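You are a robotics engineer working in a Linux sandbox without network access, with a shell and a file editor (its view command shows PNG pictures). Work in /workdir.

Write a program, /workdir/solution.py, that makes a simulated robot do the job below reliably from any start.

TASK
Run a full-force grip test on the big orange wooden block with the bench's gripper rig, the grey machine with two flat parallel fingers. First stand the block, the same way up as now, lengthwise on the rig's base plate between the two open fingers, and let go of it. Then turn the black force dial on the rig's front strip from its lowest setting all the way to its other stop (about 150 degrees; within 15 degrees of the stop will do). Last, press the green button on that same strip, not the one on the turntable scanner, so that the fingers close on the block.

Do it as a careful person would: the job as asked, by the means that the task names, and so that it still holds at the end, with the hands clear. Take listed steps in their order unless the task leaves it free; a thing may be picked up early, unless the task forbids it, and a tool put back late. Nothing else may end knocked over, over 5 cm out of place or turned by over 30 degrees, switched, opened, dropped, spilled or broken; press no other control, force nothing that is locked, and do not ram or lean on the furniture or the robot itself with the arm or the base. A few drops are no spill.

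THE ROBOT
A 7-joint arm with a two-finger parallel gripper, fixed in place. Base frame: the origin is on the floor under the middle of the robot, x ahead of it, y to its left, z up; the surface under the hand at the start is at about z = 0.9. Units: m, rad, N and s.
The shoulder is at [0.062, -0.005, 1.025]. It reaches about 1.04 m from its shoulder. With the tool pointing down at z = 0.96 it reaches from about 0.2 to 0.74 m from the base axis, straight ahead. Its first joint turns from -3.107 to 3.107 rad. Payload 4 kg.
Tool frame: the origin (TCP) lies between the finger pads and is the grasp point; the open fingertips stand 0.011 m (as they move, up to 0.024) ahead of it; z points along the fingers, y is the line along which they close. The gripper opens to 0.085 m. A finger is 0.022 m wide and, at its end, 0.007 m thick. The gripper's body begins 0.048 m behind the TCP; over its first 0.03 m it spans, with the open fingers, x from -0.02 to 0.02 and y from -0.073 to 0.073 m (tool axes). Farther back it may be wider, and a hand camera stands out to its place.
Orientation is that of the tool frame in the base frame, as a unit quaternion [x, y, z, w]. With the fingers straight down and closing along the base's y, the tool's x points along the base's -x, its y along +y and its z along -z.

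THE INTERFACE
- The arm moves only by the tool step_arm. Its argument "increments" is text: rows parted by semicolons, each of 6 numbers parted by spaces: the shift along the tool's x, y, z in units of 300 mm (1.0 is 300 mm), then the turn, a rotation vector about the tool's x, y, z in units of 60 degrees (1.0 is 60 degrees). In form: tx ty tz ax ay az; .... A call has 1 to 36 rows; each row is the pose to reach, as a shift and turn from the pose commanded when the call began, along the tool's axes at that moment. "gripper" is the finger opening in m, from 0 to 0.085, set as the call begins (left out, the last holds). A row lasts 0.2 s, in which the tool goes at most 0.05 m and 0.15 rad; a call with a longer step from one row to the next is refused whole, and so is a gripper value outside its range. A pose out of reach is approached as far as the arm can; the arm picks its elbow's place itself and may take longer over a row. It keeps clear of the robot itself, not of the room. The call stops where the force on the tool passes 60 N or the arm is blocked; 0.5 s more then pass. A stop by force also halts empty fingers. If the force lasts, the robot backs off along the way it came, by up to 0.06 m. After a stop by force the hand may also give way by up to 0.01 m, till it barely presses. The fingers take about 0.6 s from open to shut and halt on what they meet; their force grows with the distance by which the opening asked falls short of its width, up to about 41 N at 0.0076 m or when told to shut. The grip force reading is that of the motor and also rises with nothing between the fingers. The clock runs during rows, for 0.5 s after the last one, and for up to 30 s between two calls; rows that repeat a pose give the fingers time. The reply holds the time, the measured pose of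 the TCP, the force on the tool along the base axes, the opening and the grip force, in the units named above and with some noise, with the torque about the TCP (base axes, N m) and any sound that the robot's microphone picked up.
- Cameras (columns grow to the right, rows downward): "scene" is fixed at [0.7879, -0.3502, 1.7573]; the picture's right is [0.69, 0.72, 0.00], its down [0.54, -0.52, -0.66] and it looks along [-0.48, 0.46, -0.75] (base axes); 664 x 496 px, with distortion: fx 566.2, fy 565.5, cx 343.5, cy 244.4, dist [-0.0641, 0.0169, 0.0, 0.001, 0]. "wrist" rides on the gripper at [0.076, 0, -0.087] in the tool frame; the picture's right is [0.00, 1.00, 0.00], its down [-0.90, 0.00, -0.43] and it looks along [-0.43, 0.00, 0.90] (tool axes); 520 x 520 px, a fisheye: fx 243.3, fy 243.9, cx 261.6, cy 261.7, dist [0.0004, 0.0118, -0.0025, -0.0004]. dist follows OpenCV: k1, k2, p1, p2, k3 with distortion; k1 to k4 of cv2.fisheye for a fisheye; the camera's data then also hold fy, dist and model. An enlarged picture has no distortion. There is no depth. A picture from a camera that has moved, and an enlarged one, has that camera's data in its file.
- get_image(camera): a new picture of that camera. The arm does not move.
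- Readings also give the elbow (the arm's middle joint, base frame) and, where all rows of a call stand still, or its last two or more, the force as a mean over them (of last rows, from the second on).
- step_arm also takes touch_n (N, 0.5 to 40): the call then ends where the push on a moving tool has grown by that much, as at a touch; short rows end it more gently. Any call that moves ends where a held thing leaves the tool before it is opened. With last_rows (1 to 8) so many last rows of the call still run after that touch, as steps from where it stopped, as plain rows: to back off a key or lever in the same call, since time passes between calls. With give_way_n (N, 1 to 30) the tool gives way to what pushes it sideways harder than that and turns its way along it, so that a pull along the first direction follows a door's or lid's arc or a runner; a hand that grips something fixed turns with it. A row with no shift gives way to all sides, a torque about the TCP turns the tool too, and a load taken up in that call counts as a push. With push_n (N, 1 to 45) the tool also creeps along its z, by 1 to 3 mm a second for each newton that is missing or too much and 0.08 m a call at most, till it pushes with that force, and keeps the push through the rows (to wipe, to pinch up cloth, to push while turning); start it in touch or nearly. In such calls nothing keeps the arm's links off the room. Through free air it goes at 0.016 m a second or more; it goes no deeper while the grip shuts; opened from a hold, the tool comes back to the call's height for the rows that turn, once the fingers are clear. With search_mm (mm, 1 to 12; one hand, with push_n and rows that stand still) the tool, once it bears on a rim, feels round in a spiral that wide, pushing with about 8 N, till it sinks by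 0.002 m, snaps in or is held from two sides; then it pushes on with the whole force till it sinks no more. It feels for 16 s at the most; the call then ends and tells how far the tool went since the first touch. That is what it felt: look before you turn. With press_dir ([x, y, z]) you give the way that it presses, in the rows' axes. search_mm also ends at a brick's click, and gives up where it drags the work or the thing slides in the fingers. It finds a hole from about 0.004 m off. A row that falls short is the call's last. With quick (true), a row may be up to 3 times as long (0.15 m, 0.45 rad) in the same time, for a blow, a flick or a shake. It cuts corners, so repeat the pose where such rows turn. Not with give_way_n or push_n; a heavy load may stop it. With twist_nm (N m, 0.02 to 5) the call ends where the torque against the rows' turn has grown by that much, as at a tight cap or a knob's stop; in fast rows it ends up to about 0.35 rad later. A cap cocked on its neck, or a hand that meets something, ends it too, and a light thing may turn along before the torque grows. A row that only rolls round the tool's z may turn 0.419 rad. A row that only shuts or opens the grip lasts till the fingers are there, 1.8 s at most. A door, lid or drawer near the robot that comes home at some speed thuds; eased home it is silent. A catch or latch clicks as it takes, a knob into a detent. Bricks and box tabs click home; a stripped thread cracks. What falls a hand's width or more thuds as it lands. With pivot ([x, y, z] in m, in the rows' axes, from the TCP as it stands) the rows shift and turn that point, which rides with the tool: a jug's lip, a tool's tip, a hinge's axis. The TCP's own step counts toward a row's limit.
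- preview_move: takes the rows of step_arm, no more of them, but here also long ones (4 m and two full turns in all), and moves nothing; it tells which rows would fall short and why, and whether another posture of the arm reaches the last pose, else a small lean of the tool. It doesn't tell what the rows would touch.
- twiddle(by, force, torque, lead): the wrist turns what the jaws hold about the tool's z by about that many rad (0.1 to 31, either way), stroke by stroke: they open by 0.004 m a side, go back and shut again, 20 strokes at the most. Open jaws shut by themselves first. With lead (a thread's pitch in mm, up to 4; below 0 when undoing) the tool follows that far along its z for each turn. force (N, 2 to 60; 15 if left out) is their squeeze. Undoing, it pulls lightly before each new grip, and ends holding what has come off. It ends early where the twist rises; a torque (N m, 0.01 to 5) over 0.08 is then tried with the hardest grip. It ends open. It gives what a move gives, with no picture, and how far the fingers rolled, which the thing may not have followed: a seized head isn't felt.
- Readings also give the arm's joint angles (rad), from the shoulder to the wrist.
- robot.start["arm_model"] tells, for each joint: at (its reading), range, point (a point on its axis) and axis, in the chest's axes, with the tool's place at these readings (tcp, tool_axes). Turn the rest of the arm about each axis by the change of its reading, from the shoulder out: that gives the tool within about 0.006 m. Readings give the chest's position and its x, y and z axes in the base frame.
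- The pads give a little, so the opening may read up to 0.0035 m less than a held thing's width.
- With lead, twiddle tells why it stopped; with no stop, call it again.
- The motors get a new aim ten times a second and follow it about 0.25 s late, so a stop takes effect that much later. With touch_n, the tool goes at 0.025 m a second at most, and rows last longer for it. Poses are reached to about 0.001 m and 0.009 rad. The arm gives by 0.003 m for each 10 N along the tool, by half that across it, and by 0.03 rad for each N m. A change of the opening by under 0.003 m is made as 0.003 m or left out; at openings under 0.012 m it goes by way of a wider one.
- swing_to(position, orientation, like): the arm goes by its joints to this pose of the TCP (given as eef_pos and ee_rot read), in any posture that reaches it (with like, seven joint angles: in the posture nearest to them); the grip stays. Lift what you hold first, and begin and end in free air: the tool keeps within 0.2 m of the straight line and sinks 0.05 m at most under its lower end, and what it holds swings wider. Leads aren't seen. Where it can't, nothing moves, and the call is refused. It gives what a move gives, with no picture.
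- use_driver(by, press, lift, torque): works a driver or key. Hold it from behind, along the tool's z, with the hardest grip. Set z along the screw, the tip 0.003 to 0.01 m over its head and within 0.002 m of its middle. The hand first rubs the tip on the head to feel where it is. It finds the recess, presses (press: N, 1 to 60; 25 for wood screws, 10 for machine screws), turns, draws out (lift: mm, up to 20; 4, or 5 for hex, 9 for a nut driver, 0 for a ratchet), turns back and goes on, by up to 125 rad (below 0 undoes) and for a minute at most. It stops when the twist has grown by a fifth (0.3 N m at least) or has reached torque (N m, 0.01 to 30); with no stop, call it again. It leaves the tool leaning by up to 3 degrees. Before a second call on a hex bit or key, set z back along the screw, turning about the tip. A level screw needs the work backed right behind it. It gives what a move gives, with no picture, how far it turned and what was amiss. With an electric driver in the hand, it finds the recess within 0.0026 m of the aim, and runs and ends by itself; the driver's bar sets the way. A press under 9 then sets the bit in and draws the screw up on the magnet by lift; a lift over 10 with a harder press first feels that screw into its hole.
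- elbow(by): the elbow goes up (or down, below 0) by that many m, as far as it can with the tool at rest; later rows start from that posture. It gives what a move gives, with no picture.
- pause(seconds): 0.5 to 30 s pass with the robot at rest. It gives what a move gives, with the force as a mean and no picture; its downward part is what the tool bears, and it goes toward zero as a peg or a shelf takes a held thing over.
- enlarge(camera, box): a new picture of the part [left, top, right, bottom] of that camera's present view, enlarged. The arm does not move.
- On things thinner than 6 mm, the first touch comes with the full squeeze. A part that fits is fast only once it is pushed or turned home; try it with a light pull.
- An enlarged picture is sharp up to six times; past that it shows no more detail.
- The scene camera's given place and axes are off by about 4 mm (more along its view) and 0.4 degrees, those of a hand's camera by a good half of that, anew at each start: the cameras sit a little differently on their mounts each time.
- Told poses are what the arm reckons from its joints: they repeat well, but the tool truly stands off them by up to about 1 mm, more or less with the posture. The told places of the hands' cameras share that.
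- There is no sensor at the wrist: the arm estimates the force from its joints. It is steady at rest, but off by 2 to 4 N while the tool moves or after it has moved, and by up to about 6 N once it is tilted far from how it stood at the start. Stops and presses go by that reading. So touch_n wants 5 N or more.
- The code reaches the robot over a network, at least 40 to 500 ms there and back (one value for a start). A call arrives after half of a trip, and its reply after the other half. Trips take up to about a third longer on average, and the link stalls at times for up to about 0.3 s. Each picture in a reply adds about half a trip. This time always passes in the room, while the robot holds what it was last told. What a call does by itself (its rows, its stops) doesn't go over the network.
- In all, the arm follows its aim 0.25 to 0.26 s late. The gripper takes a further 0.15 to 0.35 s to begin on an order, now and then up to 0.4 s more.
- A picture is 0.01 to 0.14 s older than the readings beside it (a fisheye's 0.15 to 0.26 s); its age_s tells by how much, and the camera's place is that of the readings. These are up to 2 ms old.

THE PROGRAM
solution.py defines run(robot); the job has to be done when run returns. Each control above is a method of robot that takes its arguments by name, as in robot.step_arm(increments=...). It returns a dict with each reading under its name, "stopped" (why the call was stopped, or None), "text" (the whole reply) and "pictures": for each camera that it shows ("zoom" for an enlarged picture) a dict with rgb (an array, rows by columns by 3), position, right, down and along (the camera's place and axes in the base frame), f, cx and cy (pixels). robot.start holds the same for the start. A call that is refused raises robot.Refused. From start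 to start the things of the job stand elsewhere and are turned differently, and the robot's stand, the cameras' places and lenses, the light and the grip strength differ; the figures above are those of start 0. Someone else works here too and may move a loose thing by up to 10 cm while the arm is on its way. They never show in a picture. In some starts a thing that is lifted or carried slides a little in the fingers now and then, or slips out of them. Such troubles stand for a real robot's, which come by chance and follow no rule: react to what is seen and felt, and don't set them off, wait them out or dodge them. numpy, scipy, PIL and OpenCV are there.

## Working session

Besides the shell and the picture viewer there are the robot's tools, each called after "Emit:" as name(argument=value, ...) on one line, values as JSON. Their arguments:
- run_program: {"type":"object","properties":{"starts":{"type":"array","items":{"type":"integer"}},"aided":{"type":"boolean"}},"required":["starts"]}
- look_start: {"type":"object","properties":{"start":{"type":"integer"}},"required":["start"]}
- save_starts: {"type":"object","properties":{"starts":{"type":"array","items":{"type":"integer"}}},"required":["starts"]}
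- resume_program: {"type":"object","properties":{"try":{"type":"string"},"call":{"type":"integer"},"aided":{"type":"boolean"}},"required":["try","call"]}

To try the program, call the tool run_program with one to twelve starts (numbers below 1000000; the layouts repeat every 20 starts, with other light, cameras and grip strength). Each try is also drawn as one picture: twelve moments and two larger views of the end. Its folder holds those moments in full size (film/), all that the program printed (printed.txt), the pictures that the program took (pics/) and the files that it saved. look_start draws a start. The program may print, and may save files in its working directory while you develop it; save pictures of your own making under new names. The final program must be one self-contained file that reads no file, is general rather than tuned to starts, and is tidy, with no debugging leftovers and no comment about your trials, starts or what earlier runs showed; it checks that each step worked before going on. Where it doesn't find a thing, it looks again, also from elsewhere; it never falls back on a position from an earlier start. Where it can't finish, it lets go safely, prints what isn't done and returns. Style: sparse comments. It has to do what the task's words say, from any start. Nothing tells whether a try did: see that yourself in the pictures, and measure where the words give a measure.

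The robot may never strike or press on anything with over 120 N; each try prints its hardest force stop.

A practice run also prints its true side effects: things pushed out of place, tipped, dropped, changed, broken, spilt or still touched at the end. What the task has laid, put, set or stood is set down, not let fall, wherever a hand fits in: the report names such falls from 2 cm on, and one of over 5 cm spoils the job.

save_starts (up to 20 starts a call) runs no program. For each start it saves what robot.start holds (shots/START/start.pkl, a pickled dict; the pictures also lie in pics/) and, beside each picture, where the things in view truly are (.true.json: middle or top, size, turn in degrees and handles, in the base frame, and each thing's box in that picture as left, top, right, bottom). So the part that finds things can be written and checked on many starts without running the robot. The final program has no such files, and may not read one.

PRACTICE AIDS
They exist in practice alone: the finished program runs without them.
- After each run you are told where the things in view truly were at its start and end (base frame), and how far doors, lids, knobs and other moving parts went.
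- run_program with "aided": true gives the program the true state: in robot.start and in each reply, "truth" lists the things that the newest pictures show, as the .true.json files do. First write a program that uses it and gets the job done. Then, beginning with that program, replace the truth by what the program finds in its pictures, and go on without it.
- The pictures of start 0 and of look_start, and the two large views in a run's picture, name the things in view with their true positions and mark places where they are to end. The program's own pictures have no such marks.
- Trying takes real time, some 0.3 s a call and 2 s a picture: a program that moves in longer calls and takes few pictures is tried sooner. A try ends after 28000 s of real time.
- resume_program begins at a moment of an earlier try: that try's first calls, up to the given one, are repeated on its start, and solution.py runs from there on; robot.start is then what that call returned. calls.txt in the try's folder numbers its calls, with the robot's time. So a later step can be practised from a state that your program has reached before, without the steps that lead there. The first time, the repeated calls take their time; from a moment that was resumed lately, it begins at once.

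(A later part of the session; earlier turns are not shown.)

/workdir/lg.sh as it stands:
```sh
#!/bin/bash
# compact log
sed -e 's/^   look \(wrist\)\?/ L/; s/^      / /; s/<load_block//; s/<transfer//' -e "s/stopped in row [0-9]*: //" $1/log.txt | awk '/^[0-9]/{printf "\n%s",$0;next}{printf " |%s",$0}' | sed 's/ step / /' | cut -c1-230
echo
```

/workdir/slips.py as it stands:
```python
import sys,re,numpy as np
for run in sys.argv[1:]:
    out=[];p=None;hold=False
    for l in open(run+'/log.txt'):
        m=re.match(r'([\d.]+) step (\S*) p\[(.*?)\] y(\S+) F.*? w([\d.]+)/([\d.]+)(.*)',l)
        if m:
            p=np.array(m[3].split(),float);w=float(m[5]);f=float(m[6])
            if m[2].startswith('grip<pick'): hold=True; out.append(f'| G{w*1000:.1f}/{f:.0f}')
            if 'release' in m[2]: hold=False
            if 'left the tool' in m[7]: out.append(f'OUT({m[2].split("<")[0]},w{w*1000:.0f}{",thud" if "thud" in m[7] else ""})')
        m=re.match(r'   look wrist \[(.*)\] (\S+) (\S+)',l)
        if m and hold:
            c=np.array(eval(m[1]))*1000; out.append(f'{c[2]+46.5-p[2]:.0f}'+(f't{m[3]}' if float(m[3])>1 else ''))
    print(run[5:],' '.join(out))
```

Emit:
run_program(starts=[1020,1021,1022,1023,1024,1025,1026,1027,1028,1029], aided=true)

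```text
start 1020: the program ran to its end; ended at 131 s after 82 calls; force stops 0; side effects: none; picture: runs/014_start1020/film.png
truly, at the start (base frame, m): wooden block middle [0.488, -0.159, 0.946], turned -103.0 degrees; gripper test bed top [0.576, 0.32, 0.912], turned 180.0 degrees; grip force dial middle [0.461, 0.23, 0.945], turned to -75.0 degrees (shut -75.0, open 75.0); close button middle [0.471, 0.435, 0.936], slid to -0.0 (shut 0.0, open 0.004); open button middle [0.471, 0.37, 0.936], slid to -0.0 (shut 0.0, open 0.004); gripper finger middle [0.608, 0.257, 0.947], slid to 0.0 (shut 0.0, open 0.05); gripper finger middle [0.608, 0.383, 0.947], slid to 0.0 (shut 0.0, open 0.05)
truly, at the end (base frame, m): wooden block middle [0.576, 0.32, 0.959], turned 0.0 degrees; grip force dial middle [0.461, 0.23, 0.945], turned to 74.2 degrees (shut -75.0, open 75.0); close button middle [0.471, 0.435, 0.936], slid to -0.0 (shut 0.0, open 0.004); open button middle [0.471, 0.37, 0.936], slid to -0.0 (shut 0.0, open 0.004); gripper finger middle [0.608, 0.358, 0.947], slid to 0.0245 (shut 0.0, open 0.05); gripper finger middle [0.608, 0.281, 0.947], slid to 0.0245 (shut 0.0, open 0.05)
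truly, parts that move: grip force dial turns from -75 (shut) to 75 (open) degrees: -75 at the start, -75 to 74.2 on the way, 74.2 at the end; close button slides from 0 (shut) to 4 (open) mm: -0 at the start, -0 to 3.6 on the way, -0 at the end; open button slides from 0 (shut) to 4 (open) mm: -0 at the start, -0 to -0 on the way, -0 at the end; gripper finger slides from 0 (shut) to 50 (open) mm: 0 at the start, 0 to 24.5 on the way, 24.5 at the end; scan button slides from 0 (shut) to 4 (open) mm: -0 at the start, -0 to -0 on the way, -0 at the end; scanner turntable turns from 0 (shut) to 360 (open) degrees: 0 at the start, 0 to 0 on the way, 0 at the end
Done: the block is in the rig, the dial is at its stop and the fingers are closed.

start 1021: the program ran to its end; ended at 121 s after 79 calls; force stops 0; side effects: none; picture: runs/014_start1021/film.png
truly, at the start (base frame, m): wooden block middle [0.456, -0.163, 0.946], turned -62.0 degrees; gripper test bed top [0.526, 0.32, 0.912], turned 180.0 degrees; grip force dial middle [0.411, 0.23, 0.945], turned to -75.0 degrees (shut -75.0, open 75.0); close button middle [0.421, 0.435, 0.936], slid to -0.0 (shut 0.0, open 0.004); open button middle [0.421, 0.37, 0.936], slid to -0.0 (shut 0.0, open 0.004); gripper finger middle [0.558, 0.257, 0.947], slid to 0.0 (shut 0.0, open 0.05); gripper finger middle [0.558, 0.383, 0.947], slid to 0.0 (shut 0.0, open 0.05)
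truly, at the end (base frame, m): wooden block middle [0.525, 0.32, 0.959], turned 0.0 degrees; grip force dial middle [0.411, 0.23, 0.945], turned to 75.0 degrees (shut -75.0, open 75.0); close button middle [0.421, 0.435, 0.936], slid to -0.0 (shut 0.0, open 0.004); open button middle [0.421, 0.37, 0.936], slid to -0.0 (shut 0.0, open 0.004); gripper finger middle [0.558, 0.358, 0.947], slid to 0.0245 (shut 0.0, open 0.05); gripper finger middle [0.558, 0.281, 0.947], slid to 0.0245 (shut 0.0, open 0.05)
truly, parts that move: grip force dial turns from -75 (shut) to 75 (open) degrees: -75 at the start, -75 to 75 on the way, 75 at the end; close button slides from 0 (shut) to 4 (open) mm: -0 at the start, -0 to 3.6 on the way, -0 at the end; open button slides from 0 (shut) to 4 (open) mm: -0 at the start, -0 to -0 on the way, -0 at the end; gripper finger slides from 0 (shut) to 50 (open) mm: 0 at the start, 0 to 24.5 on the way, 24.5 at the end; scan button slides from 0 (shut) to 4 (open) mm: -0 at the start, -0 to -0 on the way, -0 at the end; scanner turntable turns from 0 (shut) to 360 (open) degrees: 0 at the start, 0 to 0 on the way, 0 at the end; left workbench drawer slides from 0 (shut) to 465 (open) mm: 0 at the start, 0 to 0 on the way, 0 at the end
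Done: the block is in the rig, the dial is at its stop and the fingers are closed.

start 1022: the program ran to its end; ended at 149 s after 88 calls; force stops 0; side effects: none; picture: runs/014_start1022/film.png
truly, at the start (base frame, m): wooden block middle [0.526, -0.097, 0.946], turned 150.0 degrees; gripper test bed top [0.626, 0.27, 0.912], turned 180.0 degrees; grip force dial middle [0.511, 0.18, 0.945], turned to -75.0 degrees (shut -75.0, open 75.0); close button middle [0.521, 0.385, 0.936], slid to -0.0 (shut 0.0, open 0.004); open button middle [0.521, 0.32, 0.936], slid to -0.0 (shut 0.0, open 0.004); gripper finger middle [0.658, 0.333, 0.947], slid to 0.0 (shut 0.0, open 0.05); gripper finger middle [0.658, 0.207, 0.947], slid to 0.0 (shut 0.0, open 0.05)
truly, at the end (base frame, m): wooden block middle [0.626, 0.27, 0.959], turned 0.0 degrees; grip force dial middle [0.511, 0.18, 0.945], turned to 73.8 degrees (shut -75.0, open 75.0); close button middle [0.521, 0.385, 0.936], slid to -0.0 (shut 0.0, open 0.004); open button middle [0.521, 0.32, 0.936], slid to -0.0 (shut 0.0, open 0.004); gripper finger middle [0.658, 0.231, 0.947], slid to 0.0245 (shut 0.0, open 0.05); gripper finger middle [0.658, 0.308, 0.947], slid to 0.0245 (shut 0.0, open 0.05)
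truly, parts that move: grip force dial turns from -75 (shut) to 75 (open) degrees: -75 at the start, -75 to 73.8 on the way, 73.8 at the end; close button slides from 0 (shut) to 4 (open) mm: -0 at the start, -0 to 3.5 on the way, -0 at the end; open button slides from 0 (shut) to 4 (open) mm: -0 at the start, -0 to -0 on the way, -0 at the end; gripper finger slides from 0 (shut) to 50 (open) mm: 0 at the start, 0 to 24.5 on the way, 24.5 at the end; scan button slides from 0 (shut) to 4 (open) mm: -0 at the start, -0 to -0 on the way, -0 at the end; scanner turntable turns from 0 (shut) to 360 (open) degrees: 0 at the start, 0 to 0 on the way, 0 at the end
Done: the block is in the rig, the dial is at its stop and the fingers are closed.

start 1023: the program ran to its end; ended at 169 s after 103 calls; force stops 0; side effects: none; picture: runs/014_start1023/film.png
truly, at the start (base frame, m): wooden block middle [0.447, -0.067, 0.946], turned 14.0 degrees; gripper test bed top [0.576, 0.32, 0.912], turned 180.0 degrees; grip force dial middle [0.461, 0.23, 0.945], turned to -75.0 degrees (shut -75.0, open 75.0); close button middle [0.471, 0.435, 0.936], slid to -0.0 (shut 0.0, open 0.004); gripper finger middle [0.608, 0.257, 0.947], slid to 0.0 (shut 0.0, open 0.05); open button middle [0.471, 0.37, 0.936], slid to -0.0 (shut 0.0, open 0.004); gripper finger middle [0.608, 0.383, 0.947], slid to 0.0 (shut 0.0, open 0.05); scan button middle [0.591, -0.145, 0.951], slid to -0.0 (shut 0.0, open 0.004); scanner turntable middle [0.721, -0.06, 0.952], turned to 0.0 degrees (shut 0.0, open 360.0)
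truly, at the end (base frame, m): wooden block middle [0.576, 0.32, 0.959], turned 0.0 degrees; grip force dial middle [0.461, 0.23, 0.945], turned to 74.0 degrees (shut -75.0, open 75.0); close button middle [0.471, 0.435, 0.936], slid to -0.0 (shut 0.0, open 0.004); open button middle [0.471, 0.37, 0.936], slid to -0.0 (shut 0.0, open 0.004); gripper finger middle [0.608, 0.358, 0.947], slid to 0.0245 (shut 0.0, open 0.05); gripper finger middle [0.608, 0.281, 0.947], slid to 0.0245 (shut 0.0, open 0.05)
truly, parts that move: grip force dial turns from -75 (shut) to 75 (open) degrees: -75 at the start, -75 to 74.1 on the way, 74 at the end; close button slides from 0 (shut) to 4 (open) mm: -0 at the start, -0 to 3.6 on the way, -0 at the end; gripper finger slides from 0 (shut) to 50 (open) mm: 0 at the start, 0 to 24.5 on the way, 24.5 at the end; open button slides from 0 (shut) to 4 (open) mm: -0 at the start, -0 to -0 on the way, -0 at the end; scan button slides from 0 (shut) to 4 (open) mm: -0 at the start, -0 to -0 on the way, -0 at the end; scanner turntable turns from 0 (shut) to 360 (open) degrees: 0 at the start, 0 to 0 on the way, 0 at the end
Done: the block is in the rig, the dial is at its stop and the fingers are closed.

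start 1024: the program ran to its end; ended at 119 s after 80 calls; force stops 0; side effects: none; picture: runs/014_start1024/film.png
truly, at the start (base frame, m): wooden block middle [0.47, -0.12, 0.946], turned 127.0 degrees; gripper test bed top [0.576, 0.32, 0.912], turned 180.0 degrees; grip force dial middle [0.461, 0.23, 0.945], turned to -75.0 degrees (shut -75.0, open 75.0); close button middle [0.471, 0.435, 0.936], slid to -0.0 (shut 0.0, open 0.004); gripper finger middle [0.608, 0.257, 0.947], slid to 0.0 (shut 0.0, open 0.05); scan button middle [0.591, -0.145, 0.951], slid to -0.0 (shut 0.0, open 0.004); open button middle [0.471, 0.37, 0.936], slid to -0.0 (shut 0.0, open 0.004); scanner turntable middle [0.721, -0.06, 0.952], turned to 0.0 degrees (shut 0.0, open 360.0); gripper finger middle [0.608, 0.383, 0.947], slid to 0.0 (shut 0.0, open 0.05)
truly, at the end (base frame, m): wooden block middle [0.576, 0.32, 0.959], turned 180.0 degrees; grip force dial middle [0.461, 0.23, 0.945], turned to 73.9 degrees (shut -75.0, open 75.0); close button middle [0.471, 0.435, 0.936], slid to -0.0 (shut 0.0, open 0.004); open button middle [0.471, 0.37, 0.936], slid to -0.0 (shut 0.0, open 0.004); gripper finger middle [0.608, 0.281, 0.947], slid to 0.0245 (shut 0.0, open 0.05); gripper finger middle [0.608, 0.358, 0.947], slid to 0.0245 (shut 0.0, open 0.05)
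truly, parts that move: grip force dial turns from -75 (shut) to 75 (open) degrees: -75 at the start, -75 to 73.9 on the way, 73.9 at the end; close button slides from 0 (shut) to 4 (open) mm: -0 at the start, -0 to 3.5 on the way, -0 at the end; gripper finger slides from 0 (shut) to 50 (open) mm: 0 at the start, 0 to 24.5 on the way, 24.5 at the end; scan button slides from 0 (shut) to 4 (open) mm: -0 at the start, -0 to -0 on the way, -0 at the end; open button slides from 0 (shut) to 4 (open) mm: -0 at the start, -0 to -0 on the way, -0 at the end; scanner turntable turns from 0 (shut) to 360 (open) degrees: 0 at the start, 0 to 0 on the way, 0 at the end; sprung charger contacts slides from 0 (shut) to 2 (open) mm: -0 at the start, -0 to -0 on the way, -0 at the end
Done: the block is in the rig, the dial is at its stop and the fingers are closed.

start 1025: the program ran to its end; ended at 139 s after 78 calls; force stops 0; side effects: none; picture: runs/014_start1025/film.png
truly, at the start (base frame, m): wooden block middle [0.421, -0.081, 0.946], turned -72.0 degrees; gripper test bed top [0.526, 0.32, 0.912], turned 180.0 degrees; grip force dial middle [0.411, 0.23, 0.945], turned to -75.0 degrees (shut -75.0, open 75.0); close button middle [0.421, 0.435, 0.936], slid to -0.0 (shut 0.0, open 0.004); scan button middle [0.541, -0.145, 0.951], slid to -0.0 (shut 0.0, open 0.004); gripper finger middle [0.558, 0.257, 0.947], slid to 0.0 (shut 0.0, open 0.05); scanner turntable middle [0.671, -0.06, 0.952], turned to 0.0 degrees (shut 0.0, open 360.0); open button middle [0.421, 0.37, 0.936], slid to -0.0 (shut 0.0, open 0.004)
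truly, at the end (base frame, m): wooden block middle [0.524, 0.32, 0.958], turned 0.0 degrees; grip force dial middle [0.411, 0.23, 0.945], turned to 73.7 degrees (shut -75.0, open 75.0); close button middle [0.421, 0.435, 0.936], slid to -0.0 (shut 0.0, open 0.004); open button middle [0.421, 0.37, 0.936], slid to -0.0 (shut 0.0, open 0.004); gripper finger middle [0.558, 0.358, 0.947], slid to 0.0245 (shut 0.0, open 0.05); gripper finger middle [0.558, 0.281, 0.947], slid to 0.0245 (shut 0.0, open 0.05)
truly, parts that move: grip force dial turns from -75 (shut) to 75 (open) degrees: -75 at the start, -75 to 73.7 on the way, 73.7 at the end; close button slides from 0 (shut) to 4 (open) mm: -0 at the start, -0 to 3.5 on the way, -0 at the end; scan button slides from 0 (shut) to 4 (open) mm: -0 at the start, -0 to -0 on the way, -0 at the end; gripper finger slides from 0 (shut) to 50 (open) mm: 0 at the start, 0 to 24.5 on the way, 24.5 at the end; scanner turntable turns from 0 (shut) to 360 (open) degrees: 0 at the start, 0 to 0 on the way, 0 at the end; open button slides from 0 (shut) to 4 (open) mm: -0 at the start, -0 to -0 on the way, -0 at the end
Done: the block is in the rig, the dial is at its stop and the fingers are closed.

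start 1026: the program ran to its end; ended at 188 s after 119 calls; force stops 0; side effects: none; picture: runs/014_start1026/film.png
truly, at the start (base frame, m): wooden block middle [0.485, 0.048, 0.946], turned 4.0 degrees; gripper test bed top [0.576, 0.27, 0.912], turned 180.0 degrees; grip force dial middle [0.461, 0.18, 0.945], turned to -75.0 degrees (shut -75.0, open 75.0); close button middle [0.471, 0.385, 0.936], slid to -0.0 (shut 0.0, open 0.004); scan button middle [0.591, -0.195, 0.951], slid to -0.0 (shut 0.0, open 0.004); scanner turntable middle [0.721, -0.11, 0.952], turned to 0.0 degrees (shut 0.0, open 360.0); left workbench drawer middle [0.552, -0.021, 0.776], slid to 0.0 (shut 0.0, open 0.465); battery pack middle [0.711, -0.266, 0.945], turned -94.0 degrees
truly, at the end (base frame, m): wooden block middle [0.575, 0.27, 0.959], turned 0.0 degrees; grip force dial middle [0.461, 0.18, 0.945], turned to 75.0 degrees (shut -75.0, open 75.0); close button middle [0.471, 0.385, 0.936], slid to -0.0 (shut 0.0, open 0.004); open button middle [0.471, 0.32, 0.936], slid to -0.0 (shut 0.0, open 0.004); gripper finger middle [0.608, 0.308, 0.947], slid to 0.0245 (shut 0.0, open 0.05); gripper finger middle [0.608, 0.231, 0.947], slid to 0.0245 (shut 0.0, open 0.05); left workbench drawer middle [0.552, -0.021, 0.776], slid to 0.0 (shut 0.0, open 0.465)
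truly, parts that move: grip force dial turns from -75 (shut) to 75 (open) degrees: -75 at the start, -75 to 75 on the way, 75 at the end; close button slides from 0 (shut) to 4 (open) mm: -0 at the start, -0 to 3.5 on the way, -0 at the end; scan button slides from 0 (shut) to 4 (open) mm: -0 at the start, -0 to -0 on the way, -0 at the end; scanner turntable turns from 0 (shut) to 360 (open) degrees: 0 at the start, 0 to 0 on the way, 0 at the end; left workbench drawer slides from 0 (shut) to 465 (open) mm: 0 at the start, 0 to 0 on the way, 0 at the end; open button slides from 0 (shut) to 4 (open) mm: -0 at the start, -0 to -0 on the way, -0 at the end; gripper finger slides from 0 (shut) to 50 (open) mm: 0 at the start, 0 to 24.5 on the way, 24.5 at the end
Done: the block is in the rig, the dial is at its stop and the fingers are closed.

start 1027: the program ran to its end; ended at 128 s after 73 calls; force stops 0; side effects: none; picture: runs/014_start1027/film.png
truly, at the start (base frame, m): wooden block middle [0.454, -0.015, 0.946], turned 56.0 degrees; gripper test bed top [0.526, 0.27, 0.912], turned 180.0 degrees; grip force dial middle [0.411, 0.18, 0.945], turned to -75.0 degrees (shut -75.0, open 75.0); close button middle [0.421, 0.385, 0.936], slid to -0.0 (shut 0.0, open 0.004); open button middle [0.421, 0.32, 0.936], slid to -0.0 (shut 0.0, open 0.004); gripper finger middle [0.558, 0.333, 0.947], slid to 0.0 (shut 0.0, open 0.05)
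truly, at the end (base frame, m): wooden block middle [0.526, 0.27, 0.958], turned 180.0 degrees; grip force dial middle [0.411, 0.18, 0.945], turned to 73.8 degrees (shut -75.0, open 75.0); close button middle [0.421, 0.385, 0.936], slid to -0.0 (shut 0.0, open 0.004); open button middle [0.421, 0.32, 0.936], slid to -0.0 (shut 0.0, open 0.004); gripper finger middle [0.558, 0.308, 0.947], slid to 0.0245 (shut 0.0, open 0.05); gripper finger middle [0.558, 0.231, 0.947], slid to 0.0245 (shut 0.0, open 0.05)
truly, parts that move: grip force dial turns from -75 (shut) to 75 (open) degrees: -75 at the start, -75 to 73.8 on the way, 73.8 at the end; close button slides from 0 (shut) to 4 (open) mm: -0 at the start, -0 to 3.6 on the way, -0 at the end; open button slides from 0 (shut) to 4 (open) mm: -0 at the start, -0 to -0 on the way, -0 at the end; gripper finger slides from 0 (shut) to 50 (open) mm: 0 at the start, 0 to 24.5 on the way, 24.5 at the end; scan button slides from 0 (shut) to 4 (open) mm: -0 at the start, -0 to -0 on the way, -0 at the end; scanner turntable turns from 0 (shut) to 360 (open) degrees: 0 at the start, 0 to 0 on the way, 0 at the end
Done: the block is in the rig, the dial is at its stop and the fingers are closed.

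start 1028: the program ran to its end; ended at 188 s after 104 calls; force stops 0; side effects: none; picture: runs/014_start1028/film.png
truly, at the start (base frame, m): wooden block middle [0.542, -0.045, 0.946], turned -11.0 degrees; gripper test bed top [0.626, 0.32, 0.912], turned 180.0 degrees; grip force dial middle [0.511, 0.23, 0.945], turned to -75.0 degrees (shut -75.0, open 75.0); close button middle [0.521, 0.435, 0.936], slid to -0.0 (shut 0.0, open 0.004); open button middle [0.521, 0.37, 0.936], slid to -0.0 (shut 0.0, open 0.004)
truly, at the end (base frame, m): wooden block middle [0.626, 0.32, 0.958], turned 0.0 degrees; grip force dial middle [0.511, 0.23, 0.945], turned to 75.0 degrees (shut -75.0, open 75.0); close button middle [0.521, 0.435, 0.936], slid to -0.0 (shut 0.0, open 0.004); open button middle [0.521, 0.37, 0.936], slid to -0.0 (shut 0.0, open 0.004); gripper finger middle [0.658, 0.358, 0.947], slid to 0.0245 (shut 0.0, open 0.05); gripper finger middle [0.658, 0.281, 0.947], slid to 0.0245 (shut 0.0, open 0.05)
truly, parts that move: grip force dial turns from -75 (shut) to 75 (open) degrees: -75 at the start, -75 to 75 on the way, 75 at the end; close button slides from 0 (shut) to 4 (open) mm: -0 at the start, -0 to 3.4 on the way, -0 at the end; open button slides from 0 (shut) to 4 (open) mm: -0 at the start, -0 to -0 on the way, -0 at the end; gripper finger slides from 0 (shut) to 50 (open) mm: 0 at the start, 0 to 24.5 on the way, 24.5 at the end; scanner turntable turns from 0 (shut) to 360 (open) degrees: 0 at the start, 0 to 0 on the way, 0 at the end; scan button slides from 0 (shut) to 4 (open) mm: -0 at the start, -0 to -0 on the way, -0 at the end
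Done: the block is in the rig, the dial is at its stop and the fingers are closed.

start 1029: the program ran to its end; ended at 150 s after 79 calls; force stops 0; side effects: none; picture: runs/014_start1029/film.png
truly, at the start (base frame, m): wooden block middle [0.554, -0.1, 0.946], turned -116.0 degrees; gripper test bed top [0.626, 0.27, 0.912], turned 180.0 degrees; grip force dial middle [0.511, 0.18, 0.945], turned to -75.0 degrees (shut -75.0, open 75.0); close button middle [0.521, 0.385, 0.936], slid to -0.0 (shut 0.0, open 0.004); scan button middle [0.641, -0.195, 0.951], slid to -0.0 (shut 0.0, open 0.004)
truly, at the end (base frame, m): wooden block middle [0.626, 0.27, 0.958], turned 0.0 degrees; grip force dial middle [0.511, 0.18, 0.945], turned to 74.0 degrees (shut -75.0, open 75.0); close button middle [0.521, 0.385, 0.936], slid to -0.0 (shut 0.0, open 0.004); open button middle [0.521, 0.32, 0.936], slid to -0.0 (shut 0.0, open 0.004); gripper finger middle [0.658, 0.308, 0.947], slid to 0.0245 (shut 0.0, open 0.05); gripper finger middle [0.658, 0.231, 0.947], slid to 0.0245 (shut 0.0, open 0.05)
truly, parts that move: grip force dial turns from -75 (shut) to 75 (open) degrees: -75 at the start, -75 to 74 on the way, 74 at the end; close button slides from 0 (shut) to 4 (open) mm: -0 at the start, -0 to 3.6 on the way, -0 at the end; scan button slides from 0 (shut) to 4 (open) mm: -0 at the start, -0 to -0 on the way, -0 at the end; open button slides from 0 (shut) to 4 (open) mm: -0 at the start, -0 to -0 on the way, -0 at the end; gripper finger slides from 0 (shut) to 50 (open) mm: 0 at the start, 0 to 24.5 on the way, 24.5 at the end; scanner turntable turns from 0 (shut) to 360 (open) degrees: 0 at the start, 0 to 0 on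 the way, 0 at the end
Done: the block is in the rig, the dial is at its stop and the fingers are closed.
```

```bash
cd /workdir && python3 slips.py runs/014_* && ./lg.sh runs/014_start1026 | cut -c1-200
```

```text
014_start1020 | G54.9/18 26 26 26 26 28 26 28 28 26 28 26 26 26 26 26 26 26 28 28
014_start1021 | G54.8/17 28 26 26 26 26 26 26 28 28 26 28 26 26 26 26 26 26 26 26
014_start1022 | G54.7/21 28 28 28 28 28 28 28 26 28 28 28 28 28 28 28 28 28 28
014_start1023 | G55.2/19 26 26 26 26 26 26 -12t2 -10 | G54.8/20 26 26 26 26 26 26 26 26 26 26 26 26 26 26 26 26 26
014_start1024 | G55.2/24 26 28 26 28 26 26 26 26 26 26 26 26 28 26 26 28 26 28
014_start1025 | G54.8/30 28 28 26 26 28 28 28 28 26 28 26 28 26 26 28 26 26 28
014_start1026 | G54.9/18 26 28 28 28 2t13 6t3 8 | G54.9/18 28 8 8 | G54.9/18 26 28 28 28 28 28 28 28 26 28 28 28 28 22 22 22 22 22
014_start1027 | G54.8/20 28 28 28 28 28 28 28 28 28 28 28 28 28 28 28 28
014_start1028 | G55.3/16 26 26 26 26 -14 -14 | G54.9/16 26 26 26 26 28 26 26 28 28 28 26 28 28 28 28 28 28
014_start1029 | G55.3/18 28 28 28 28 28 28 28 28 28 28 28 30 28 28 30 28 28 28 28

16.2 swing locate_rig p[ 400  200 1170] y-0 F[-0.3, -1.3, 0.5] w0.0851/0.0 [ 0.4  0.2 -0.2  1.2  0.   1.7  2.6]  | L [0.485, 0.048, 0.946] 4.0 0 | find_rig [577.1 269.6 912. ] y1.0
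18.2 travel<look_at_rig<locate_rig p[ 506  270 1100] y1 F[-0.3, -0.1, 1.1] w0.0851/0.1   | L [0.485, 0.048, 0.946] 4.0 0 | find_rig [578.5 270.7 912. ] y1.0 | refine_rig [576.7 270.  910.1] y0.1 | pad
22.3 travel<locate_block p[ 497  159 1078] y-87 F[0.4, 2.2, 0.0] w0.0851/0.0  
25.7 travel<locate_block p[ 486   49 1056] y-176 F[0.1, -0.2, -0.4] w0.0851/0.0   | L [0.485, 0.048, 0.946] 4.0 0 | find_block [487  50 951] y4.3 p0.0 s0.95
27.5 pick p[ 487   50 1057] y-176 F[-0.3, -0.3, 0.2] w0.078/0.0  
31.7 pick p[487  51 971] y-176 F[-1.4, 0.1, 2.7] w0.078/0.0   | L [0.485, 0.048, 0.946] 4.0 0 | track_block [485  50 944] y-176.6 p1.9 s0.76
33.2 move_to_height<pick p[487  50 965] y-176 F[-1.1, 0.4, 2.0] w0.078/0.0  
35.3 grip<pick p[487  51 966] y-175 F[-1.0, -1.2, 5.6] w0.0549/17.9   | L [0.484, 0.051, 0.946] 5.0 0 | track_block [484  52 944] y-176.0 p1.6 s0.76
36.9 transfer p[487  50 984] y-176 F[0.1, 0.8, -3.1] w0.0549/17.5   | L [0.485, 0.05, 0.965] 4.0 1 | track_block [483  52 963] y-176.4 p0.4 s0.79
38.4 transfer p[ 487   50 1003] y-176 F[0.6, -0.3, -4.0] w0.0549/17.6   | L [0.485, 0.05, 0.984] 4.0 1 | track_block [484  52 982] y-176.4 p0.3 s0.79
40.3 transfer p[ 469   51 1004] y-175 F[0.5, -0.5, -3.1] w0.0549/17.9   | L [0.466, 0.051, 0.985] 5.0 0 | track_block [465  53 983] y-175.9 p0.6 s0.79
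44.1 transfer p[ 465   53 1005] y-88 F[-0.1, 0.4, -1.4] w0.0549/17.7  
47.6 transfer p[ 462   54 1006] y0 F[-0.4, -0.1, -1.2] w0.0549/18.0   | L [0.488, 0.054, 0.961] -180.0 13 | track_block [489  53 960] y-0.5 p14.1 s0.98
50.2 set_down p[462  54 991] y0 F[-1.0, 0.1, 1.5] w0.0549/18.4   | L [0.492, 0.054, 0.95] -180.0 3 | track_block [493  53 950] y-0.6 p4.0 s0.99
52.3 set_down p[461  54 985] y0 F[-1.5, 0.1, -1.4] w0.0549/17.8  ['the force on the tool changed by as much as was aske'] | L [0.493, 0.054, 0.947] -180.0 0 | track_block [494  53 946] y-0.7 p0.7 s0.9
54.1 grip<release p[462  54 985] y0 F[-2.1, 0.4, 1.2] w0.0696/0.0  
55.5 move_to_height<release p[ 462   54 1060] y0 F[-0.7, 0.0, -1.6] w0.0696/0.2   | L [0.493, 0.054, 0.946] -180.0 0 | find_block [492  53 951] y-0.6 p0.0 s0.93
59.4 travel<locate_block p[ 478   54 1060] y-93 F[-1.0, 0.3, -0.1] w0.0851/0.1  
62.8 travel<locate_block p[ 492   53 1061] y-181 F[-1.5, 0.8, 1.1] w0.0851/0.2   | L [0.493, 0.054, 0.946] -180.0 0 | find_block [495  56 950] y0.3 p0.0 s0.96
64.1 pick p[ 495   56 1061] y-180 F[-1.7, -0.3, 0.3] w0.0784/0.0  
68.6 pick p[494  56 970] y-179 F[-0.4, -0.8, 2.1] w0.0784/0.1   | L [0.493, 0.054, 0.946] -180.0 0 | track_block [493  55 944] y-180.2 p1.3 s0.80
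69.9 move_to_height<pick p[494  55 965] y-179 F[-0.2, -0.7, 2.2] w0.0784/0.0  
71.5 grip<pick p[494  55 965] y-180 F[-0.1, -2.1, 4.1] w0.0549/18.5   | L [0.493, 0.055, 0.946] -180.0 0 | track_block [492  57 944] y-180.0 p1.3 s0.82
73.8 transfer p[495  56 985] y-180 F[-1.1, -0.1, -0.3] w0.0549/20.0   | L [0.491, 0.056, 0.947] -179.0 0 | track_block [491  57 945] y-179.6 p1.2 s0.96
75.2 set_down p[494  56 985] y-179 F[-1.1, 0.0, -2.6] w0.0549/20.3  ['the force on the tool changed by as much as was aske'] | L [0.491, 0.055, 0.947] -179.0 0 | track_block [490  57 945] y-179.5 p1.2
77.0 grip<release p[495  56 985] y-179 F[-1.5, 0.2, -0.7] w0.0696/0.0  
78.4 move_to_height<release p[ 495   55 1060] y-179 F[-0.1, 0.3, -0.7] w0.0696/0.0   | L [0.491, 0.055, 0.946] -179.0 0 | find_block [493  57 950] y0.7 p0.0 s0.98
79.7 travel<locate_block p[ 492   57 1060] y-179 F[0.9, 0.1, -0.8] w0.0851/0.1   | L [0.491, 0.055, 0.946] -179.0 0 | find_block [493  57 950] y180.7 p0.0 s0.97
81.0 pick p[ 492   57 1061] y-179 F[0.9, 0.1, -0.8] w0.0784/0.1  
85.4 pick p[493  57 971] y-179 F[0.2, -0.2, 1.7] w0.0784/0.1   | L [0.491, 0.055, 0.946] -179.0 0 | track_block [491  57 944] y-179.7 p1.4 s0.81
86.8 move_to_height<pick p[493  57 965] y-179 F[0.9, -0.6, 1.8] w0.0784/0.1  
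88.4 grip<pick p[493  57 966] y-179 F[-0.4, -0.8, 5.0] w0.0549/18.2   | L [0.491, 0.057, 0.946] -179.0 0 | track_block [490  58 944] y-179.9 p1.4 s0.80
90.0 transfer p[492  57 984] y-179 F[0.2, 1.1, -1.9] w0.0549/18.1   | L [0.491, 0.057, 0.965] -179.0 0 | track_block [490  59 963] y-179.9 p1.1 s0.81
91.6 transfer p[ 493   57 1003] y-179 F[1.1, -0.5, -3.2] w0.0549/18.1   | L [0.491, 0.057, 0.984] -179.0 0 | track_block [490  59 982] y-179.3 p1.1 s0.81
93.0 transfer p[ 493   57 1006] y-179 F[0.6, -0.5, -3.1] w0.0549/17.5   | L [0.491, 0.057, 0.987] -179.0 0 | track_block [490  59 985] y-179.3 p0.9 s0.81
95.4 transfer p[ 469   57 1006] y-179 F[1.6, 0.3, -2.0] w0.0549/17.7   | L [0.467, 0.057, 0.987] -179.0 0 | track_block [466  58 985] y-179.8 p0.8 s0.84
99.4 transfer p[ 464   58 1005] y-87 F[0.4, 0.0, -2.2] w0.0549/18.4  
102.8 transfer p[ 462   59 1005] y0 F[0.2, -0.1, -2.5] w0.0549/18.1   | L [0.464, 0.059, 0.986] 0.0 0 | track_block [465  59 984] y-0.1 p0.6 s0.99
104.1 transfer p[ 462   60 1005] y0 F[0.1, -0.7, -2.6] w0.0549/18.0   | L [0.464, 0.06, 0.986] 0.0 0 | track_block [466  60 984] y-0.0 p0.6 s0.99
107.8 transfer p[ 461  129 1004] y0 F[-1.8, -0.9, -3.1] w0.0549/17.0   | L [0.463, 0.129, 0.985] 0.0 0 | track_block [464 129 984] y0.1 p0.8 s0.99
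109.3 transfer p[ 461  129 1024] y0 F[-1.5, -0.7, -3.5] w0.0549/18.0   | L [0.463, 0.128, 1.004] 0.0 0 | track_block [ 464  129 1003] y0.2 p0.8 s0.99
110.5 transfer p[ 461  129 1029] y0 F[-1.3, -0.1, -4.2] w0.0549/17.5   | L [0.463, 0.129, 1.01] 0.0 0 | track_block [ 464  129 1008] y0.2 p0.6 s0.99
113.6 transfer p[ 462  180 1029] y0 F[1.0, -1.7, -3.0] w0.0549/18.0   | L [0.464, 0.18, 1.01] 0.0 0 | track_block [ 465  180 1009] y0.3 p0.6 s0.99
117.1 transfer p[ 462  240 1029] y0 F[-1.0, -0.4, -2.3] w0.0549/17.3   | L [0.464, 0.239, 1.01] 0.0 0 | track_block [ 465  240 1008] y0.2 p0.5 s0.99
119.8 transfer p[ 462  270 1005] y0 F[-0.7, -1.2, -2.2] w0.0549/17.7   | L [0.464, 0.27, 0.986] 0.0 0 | track_block [465 270 984] y0.2 p0.5 s0.99
123.1 transfer p[ 518  269 1005] y0 F[-0.1, -1.0, -1.2] w0.0549/17.8   | L [0.52, 0.269, 0.98] 0.0 0 | track_block [522 269 978] y-0.1 p0.4 s0.99
124.3 transfer p[ 518  270 1010] y0 F[0.2, -0.2, -3.2] w0.0549/18.3   | L [0.52, 0.27, 0.986] 0.0 1 | track_block [522 270 984] y-0.0 p0.8 s0.99
127.6 transfer p[ 573  270 1010] y-0 F[-1.3, 0.5, -3.5] w0.0549/17.9   | L [0.575, 0.27, 0.986] 0.0 1 | track_block [577 270 985] y0.5 p1.3 s0.93
129.2 set_down p[573 270 997] y0 F[0.0, 0.4, -1.4] w0.0549/17.9   | L [0.575, 0.27, 0.973] 0.0 0 | track_block [577 270 972] y0.3 p0.5 s0.98
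131.9 set_down p[573 270 983] y-0 F[-0.8, -1.1, -0.4] w0.0549/18.1  ['the force on the tool changed by as much as was aske'] | L [0.575, 0.271, 0.959] 0.0 0 | track_block [578 271 958] y0.3 p0.2 s0.96
133.8 grip<release p[573 270 983] y-0 F[-0.5, -0.9, 1.7] w0.0696/0.0  
135.4 move_to_height<release p[ 573  270 1060] y-0 F[0.6, 1.1, -0.3] w0.0696/0.1   | L [0.575, 0.271, 0.958] 0.0 0 | find_block [577 270 962] y-0.0 p0.0 s0.98
137.2 travel<locate_block p[ 577  270 1072] y-0 F[-0.4, 0.4, 0.6] w0.0851/0.1   | L [0.575, 0.271, 0.958] 0.0 0 | find_block [577 270 962] y-0.1 p0.0 s0.98
138.6 travel<look_at_rig<angle_to_stop p[ 507  270 1100] y-0 F[-0.2, 2.0, 0.1] w0.0851/0.1   | L [0.575, 0.271, 0.958] 0.0 0 | read_dial [462.  179.6 949. ] 75.2
142.4 travel<centre_on_dial<twist_dial p[ 462  180 1055] y-90 F[0.3, 2.0, 1.3] w0.0553/0.2  
145.1 travel<centre_on_dial<twist_dial p[ 461  180 1009] y-90 F[-0.9, 0.2, 2.0] w0.0553/0.1   | L [0.575, 0.271, 0.958] 0.0 0 | read_dial [460.4 180.2 949. ] 74.8
148.9 centre_on_dial<twist_dial<turn_dial p[ 462  180 1009] y0 F[-0.2, -0.1, 1.0] w0.0553/0.1   | L [0.575, 0.271, 0.958] 0.0 0 | read_dial [461.8 179.8 949. ] 75.3
150.1 twist_dial<turn_dial p[ 462  182 1008] y0 F[0.3, -1.3, 1.2] w0.0483/0.0  
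152.8 twist_dial<turn_dial p[461 180 960] y-0 F[-1.3, 0.3, 1.5] w0.0483/0.1  
154.4 grip<twist_dial<turn_dial p[461 180 961] y-0 F[-1.1, 0.5, 1.3] w0.0297/18.5  
159.8 twist_dial<turn_dial p[461 180 960] y-79 F[1.4, -0.5, 2.1] w0.0297/17.8  ['heard: click']
165.2 twist_dial<turn_dial p[461 180 960] y-158 F[1.8, -0.9, 3.5] w0.0297/17.5  ['heard: click']
167.0 grip<twist_dial<turn_dial p[461 180 960] y-158 F[0.1, 0.8, 1.4] w0.0479/0.2  
168.4 move_to_height<travel<look_at_rig p[ 461  181 1055] y-158 F[-0.5, 0.2, 0.3] w0.0479/0.0  
173.8 travel<look_at_rig<angle_to_stop p[ 507  270 1100] y-0 F[0.4, 0.0, 0.8] w0.0851/0.1   | L [0.575, 0.271, 0.958] 0.0 0 | read_dial [461.6 180.  949. ] -74.0 | L [0.575, 0.271, 0.958] 0.0 0 | find
176.4 travel<press_button<close_rig p[ 472  385 1055] y-0 F[0.3, 0.4, 1.3] w0.0/21.0  
180.2 travel<press_button<close_rig p[471 385 980] y0 F[-0.7, 0.3, 0.8] w0.0/21.7  
183.4 press_button<close_rig p[472 385 961] y-0 F[0.3, 0.1, 3.5] w0.0/16.3  ['heard: click', 'the force on the tool changed by as much as was ask']
184.7 press_button<close_rig p[ 471  384 1004] y0 F[0.3, 0.3, 0.2] w0.0/21.0  
185.9 move_to_height<travel<look_at_rig p[ 471  384 1056] y0 F[-0.4, 1.3, -0.6] w0.0/21.0  
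187.5 travel<look_at_rig<<genexpr> p[ 507  270 1099] y-0 F[-0.6, -0.2, 1.2] w0.0851/0.0   | L [0.575, 0.27, 0.959] 0.0 0 | pads_shown [0. 0.] | L [0.575, 0.27, 0.959] 0.0 0 | find_block [576 270 961] 
```

View /workdir/runs/014_start1026/film.png

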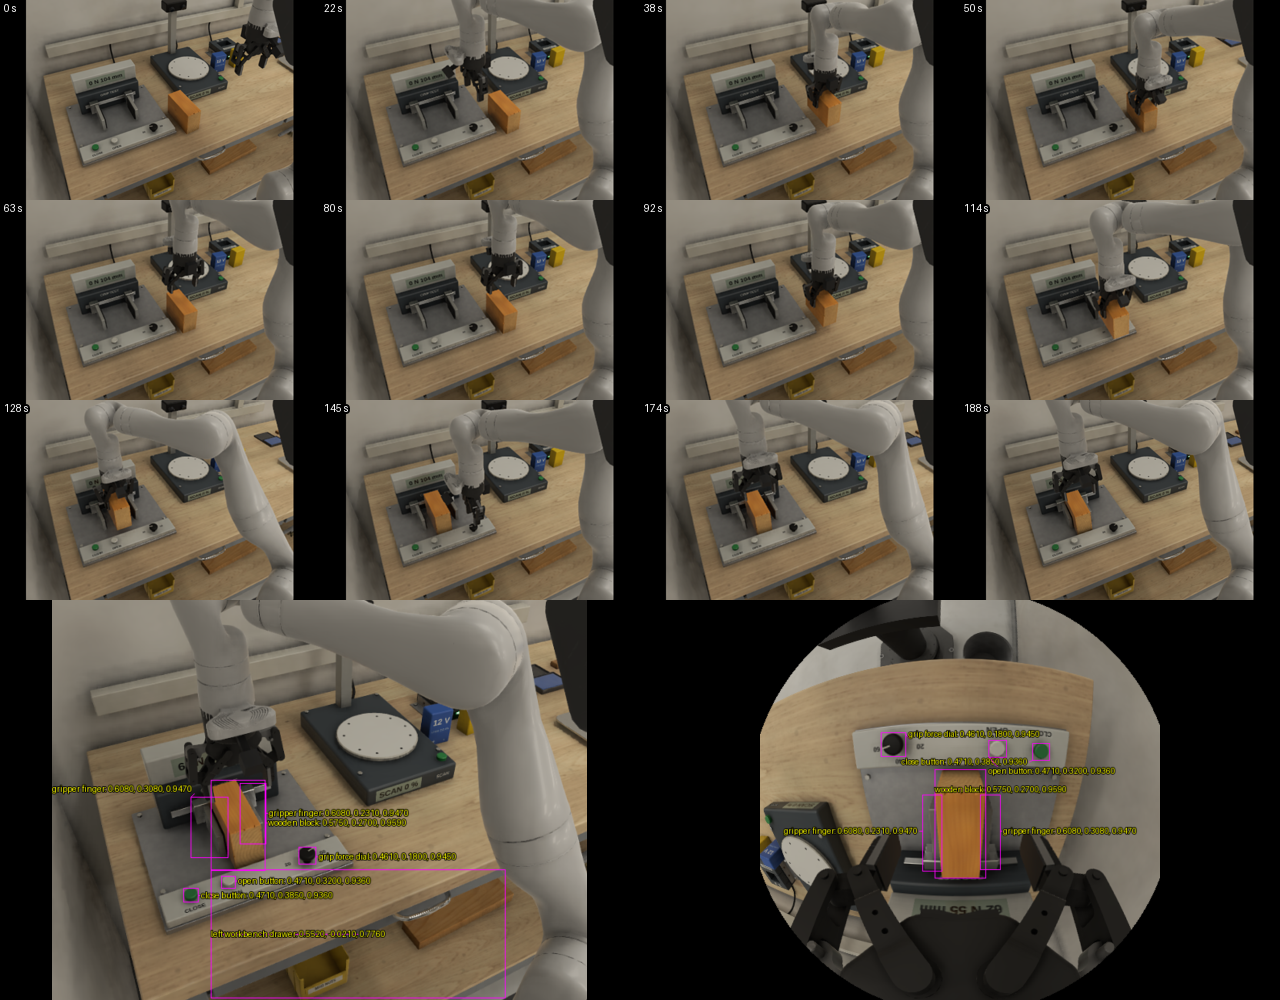

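```bash
cd /workdir && ./lg.sh runs/014_start1023 | cut -c1-220 | sed -n 5,26p; echo; ./lg.sh runs/014_start1028 | cut -c1-220 | sed -n 5,24p; for r in runs/014_*; do echo $r $(grep -c 'L\b\|look' $r/log.txt) $(grep track_block $r/log.txt | awk '{print $NF}' | sort | head -3 | tr '\n' ' ') $(grep find_block $r/log.txt | awk '{print $NF}' | sort | head -4 | tr '\n' ' '); done
```

```text
12.6 pick p[ 452  -68 1053] y-166 F[-0.7, 1.0, 0.7] w0.0785/0.0  
16.8 pick p[452 -69 968] y-166 F[-0.1, -0.2, -0.3] w0.078/0.1   | L [0.447, -0.067, 0.946] 14.0 0 | track_block [451 -69 946] y-166.4 p0.8 s0.66
18.4 move_to_height<pick p[452 -69 966] y-166 F[0.2, 0.9, 0.1] w0.078/0.0  
20.1 grip<pick p[452 -69 966] y-166 F[2.3, 2.8, 3.0] w0.0552/19.4   | L [0.447, -0.07, 0.946] 13.0 0 | track_block [451 -72 945] y-166.7 p0.8 s0.63
21.8 transfer p[451 -69 985] y-166 F[-0.3, 0.3, -4.0] w0.0552/19.6   | L [0.447, -0.07, 0.965] 13.0 0 | track_block [451 -73 963] y-166.5 p0.3 s0.63
23.6 transfer p[ 452  -69 1004] y-166 F[0.1, 0.6, -2.9] w0.0552/19.4   | L [0.447, -0.07, 0.984] 13.0 0 | track_block [451 -73 983] y-166.5 p0.5 s0.66
25.2 transfer p[ 460  -68 1005] y-166 F[-0.4, -0.1, -4.8] w0.0552/19.4   | L [0.456, -0.069, 0.985] 13.0 0 | track_block [459 -71 984] y-166.5 p0.6 s0.66
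29.1 transfer p[ 459  -72 1006] y-80 F[0.7, 1.4, -2.8] w0.0552/19.5  
32.8 transfer p[ 457  -75 1005] y-0 F[-0.2, 0.3, -4.9] w0.0552/19.2   | L [0.462, -0.075, 0.985] 180.0 0 | track_block [458 -72 984] y-0.4 p0.3 s0.99
36.4 transfer p[ 459  -12 1005] y0 F[0.6, 0.9, -4.8] w0.0552/19.6   | L [0.464, -0.012, 0.985] -180.0 0 | track_block [459 -10 984] y0.0 p0.2 s0.99
38.6 transfer p[ 459    5 1006] y0 F[-0.7, 1.3, -3.0] w0.0552/19.2  ['the force on the tool changed by as much as was aske'] | L [0.463, 0.004, 0.948] -180.0 2 | track_block [458   8 949] y-0.1 p0.3 s0.90
40.6 set_down p[ 459    5 1005] y0 F[-0.7, 0.1, -4.0] w0.0552/19.0  ['the force on the tool changed by as much as was aske'] | L [0.463, 0.004, 0.948] -180.0 1 | track_block [458   7 949] y-0.0 p0.3 s0.96
42.7 grip<release p[ 459    5 1006] y0 F[-0.1, 0.4, -1.1] w0.0696/0.1  
44.2 move_to_height<release p[ 459    5 1060] y0 F[-0.3, 0.0, -0.9] w0.0696/0.1   | L [0.463, 0.003, 0.946] -180.0 0 | find_block [458   5 951] y-0.0 p0.0 s0.97
48.3 travel<locate_block p[ 458    5 1061] y-93 F[0.0, 0.0, -1.9] w0.0852/0.1  
51.8 travel<locate_block p[ 458    5 1061] y-180 F[-0.4, 1.4, 0.6] w0.0852/0.0   | L [0.463, 0.003, 0.946] -180.0 0 | find_block [467   0 948] y0.3 p0.0 s0.99
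53.8 pick p[ 467    0 1061] y-180 F[0.0, 0.2, -0.2] w0.0785/0.0  
58.4 pick p[467   0 968] y-180 F[-1.0, 1.1, -0.7] w0.0785/0.1   | L [0.463, 0.003, 0.946] -180.0 0 | track_block [467  -1 946] y-179.9 p0.7 s0.78
59.9 move_to_height<pick p[467   0 967] y-180 F[-1.2, 1.4, -0.1] w0.0785/0.0  
61.8 grip<pick p[467   1 967] y-180 F[-1.7, 2.5, 2.9] w0.0548/20.0   | L [0.463, 0.001, 0.946] -180.0 0 | track_block [467  -2 945] y-179.8 p0.6 s0.80
63.6 transfer p[467   0 985] y-180 F[0.0, 1.3, -4.2] w0.0548/19.7   | L [0.463, 0.001, 0.964] 180.0 0 | track_block [467  -3 963] y-180.3 p0.9 s0.80
65.4 transfer p[ 467    0 1004] y-180 F[-0.6, 0.8, -3.8] w0.0548/20.0   | L [0.463, 0.001, 0.983] 180.0 0 | track_block [467  -2 982] y-180.2 p0.4 s0.79

14.3 travel<locate_block p[ 545  -39 1056] y-194 F[-0.4, 0.5, 0.2] w0.0851/0.1   | L [0.481, 0.034, 0.946] -12.0 0 | find_block [480  31 947] y-11.6 p0.0 s0.97
16.6 travel<locate_block p[ 480   31 1057] y-191 F[2.6, -0.3, -0.3] w0.0851/0.1   | L [0.481, 0.034, 0.946] -12.0 0 | find_block [479  33 949] y-11.7 p0.0 s0.99
19.0 pick p[ 479   33 1056] y-192 F[1.4, 0.0, 0.0] w0.078/0.0  
23.5 pick p[479  32 969] y-191 F[0.1, 0.4, 0.7] w0.078/0.1   | L [0.481, 0.034, 0.946] -12.0 0 | track_block [478  32 945] y-192.2 p0.7 s0.89
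25.3 move_to_height<pick p[479  32 966] y-191 F[-0.5, 0.8, 1.1] w0.078/0.0  
27.8 grip<pick p[479  32 967] y-191 F[-0.2, 1.2, 0.8] w0.0553/15.6   | L [0.48, 0.031, 0.946] -12.0 0 | track_block [478  30 945] y-191.9 p0.6 s0.89
29.8 transfer p[478  32 986] y-191 F[-0.1, 0.9, -3.8] w0.0553/15.8   | L [0.48, 0.032, 0.965] -12.0 0 | track_block [477  31 964] y-191.9 p0.4 s0.89
31.8 transfer p[ 479   32 1004] y-191 F[-0.4, 1.0, -2.6] w0.0553/16.3   | L [0.48, 0.032, 0.984] -12.0 0 | track_block [478  30 982] y-192.0 p0.4 s0.89
35.0 transfer p[ 516   32 1005] y-191 F[-1.9, 1.2, -4.0] w0.0553/16.1   | L [0.517, 0.031, 0.985] -12.0 0 | track_block [514  30 984] y-192.1 p0.5 s0.88
39.3 transfer p[ 515   30 1006] y-96 F[1.1, 0.8, -1.8] w0.0553/16.1  
43.1 transfer p[ 514   28 1007] y0 F[1.0, -1.1, 0.8] w0.0549/16.2   | L [0.513, 0.027, 0.947] 180.0 0 | track_block [515  28 947] y-0.4 p0.3 s0.94
45.3 set_down p[ 514   28 1007] y0 F[0.3, 0.1, -0.7] w0.0549/16.3  ['the force on the tool changed by as much as was aske'] | L [0.513, 0.028, 0.947] 180.0 0 | track_block [515  28 947] y-0.4 p0.3 s0.93
47.7 grip<release p[ 514   28 1007] y0 F[0.9, -0.1, 0.8] w0.0696/0.0  
49.4 move_to_height<release p[ 514   28 1060] y0 F[0.4, 0.9, 0.4] w0.0696/0.1   | L [0.513, 0.027, 0.946] 180.0 0 | find_block [514  28 949] y-0.6 p0.0 s0.99
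54.0 travel<locate_block p[ 514   28 1060] y-93 F[0.5, -0.8, 1.3] w0.0851/0.1  
57.6 travel<locate_block p[ 515   27 1058] y-181 F[0.1, 0.4, 2.0] w0.0851/0.1   | L [0.513, 0.027, 0.946] 180.0 0 | find_block [511  26 949] y-0.0 p0.0 s0.98
59.5 pick p[ 511   26 1058] y-180 F[0.5, 0.9, 0.9] w0.0784/0.0  
64.0 pick p[511  26 970] y-180 F[0.2, 0.9, 0.7] w0.0784/0.0   | L [0.513, 0.027, 0.946] 180.0 0 | track_block [510  26 945] y-180.6 p0.8 s0.76
66.0 move_to_height<pick p[511  26 966] y-180 F[0.2, 0.8, 1.1] w0.0784/0.2  
68.5 grip<pick p[511  25 966] y-180 F[0.0, 0.9, 0.5] w0.0549/16.0   | L [0.513, 0.025, 0.946] 180.0 0 | track_block [510  23 945] y-180.5 p0.7 s0.77
runs/014_start1020 41 s0.94 s0.94 s0.95 None s0.96 s0.98 s0.98
runs/014_start1021 39 s0.91 s0.92 s0.93 s0.61 s0.97 s0.97 s0.98
runs/014_start1022 42 None s0.94 s0.98 None s0.91 s0.91 s0.92
runs/014_start1023 48 s0.63 s0.63 s0.66 s0.56 s0.96 s0.97 s0.98
runs/014_start1024 40 s0.99 s0.99 s0.99 None s0.97 s0.97 s0.98
runs/014_start1025 39 s0.91 s0.96 s0.97 None s0.95 s0.98 s0.98
runs/014_start1026 54 s0.76 s0.76 s0.79 s0.93 s0.94 s0.95 s0.96
runs/014_start1027 36 s0.89 s0.89 s0.91 s0.97 s0.98 s0.98 s0.99
runs/014_start1028 48 s0.76 s0.77 s0.77 s0.78 s0.97 s0.97 s0.98
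runs/014_start1029 39 s0.82 s0.82 s0.83 s0.80 s0.95 s0.97 s0.98
```

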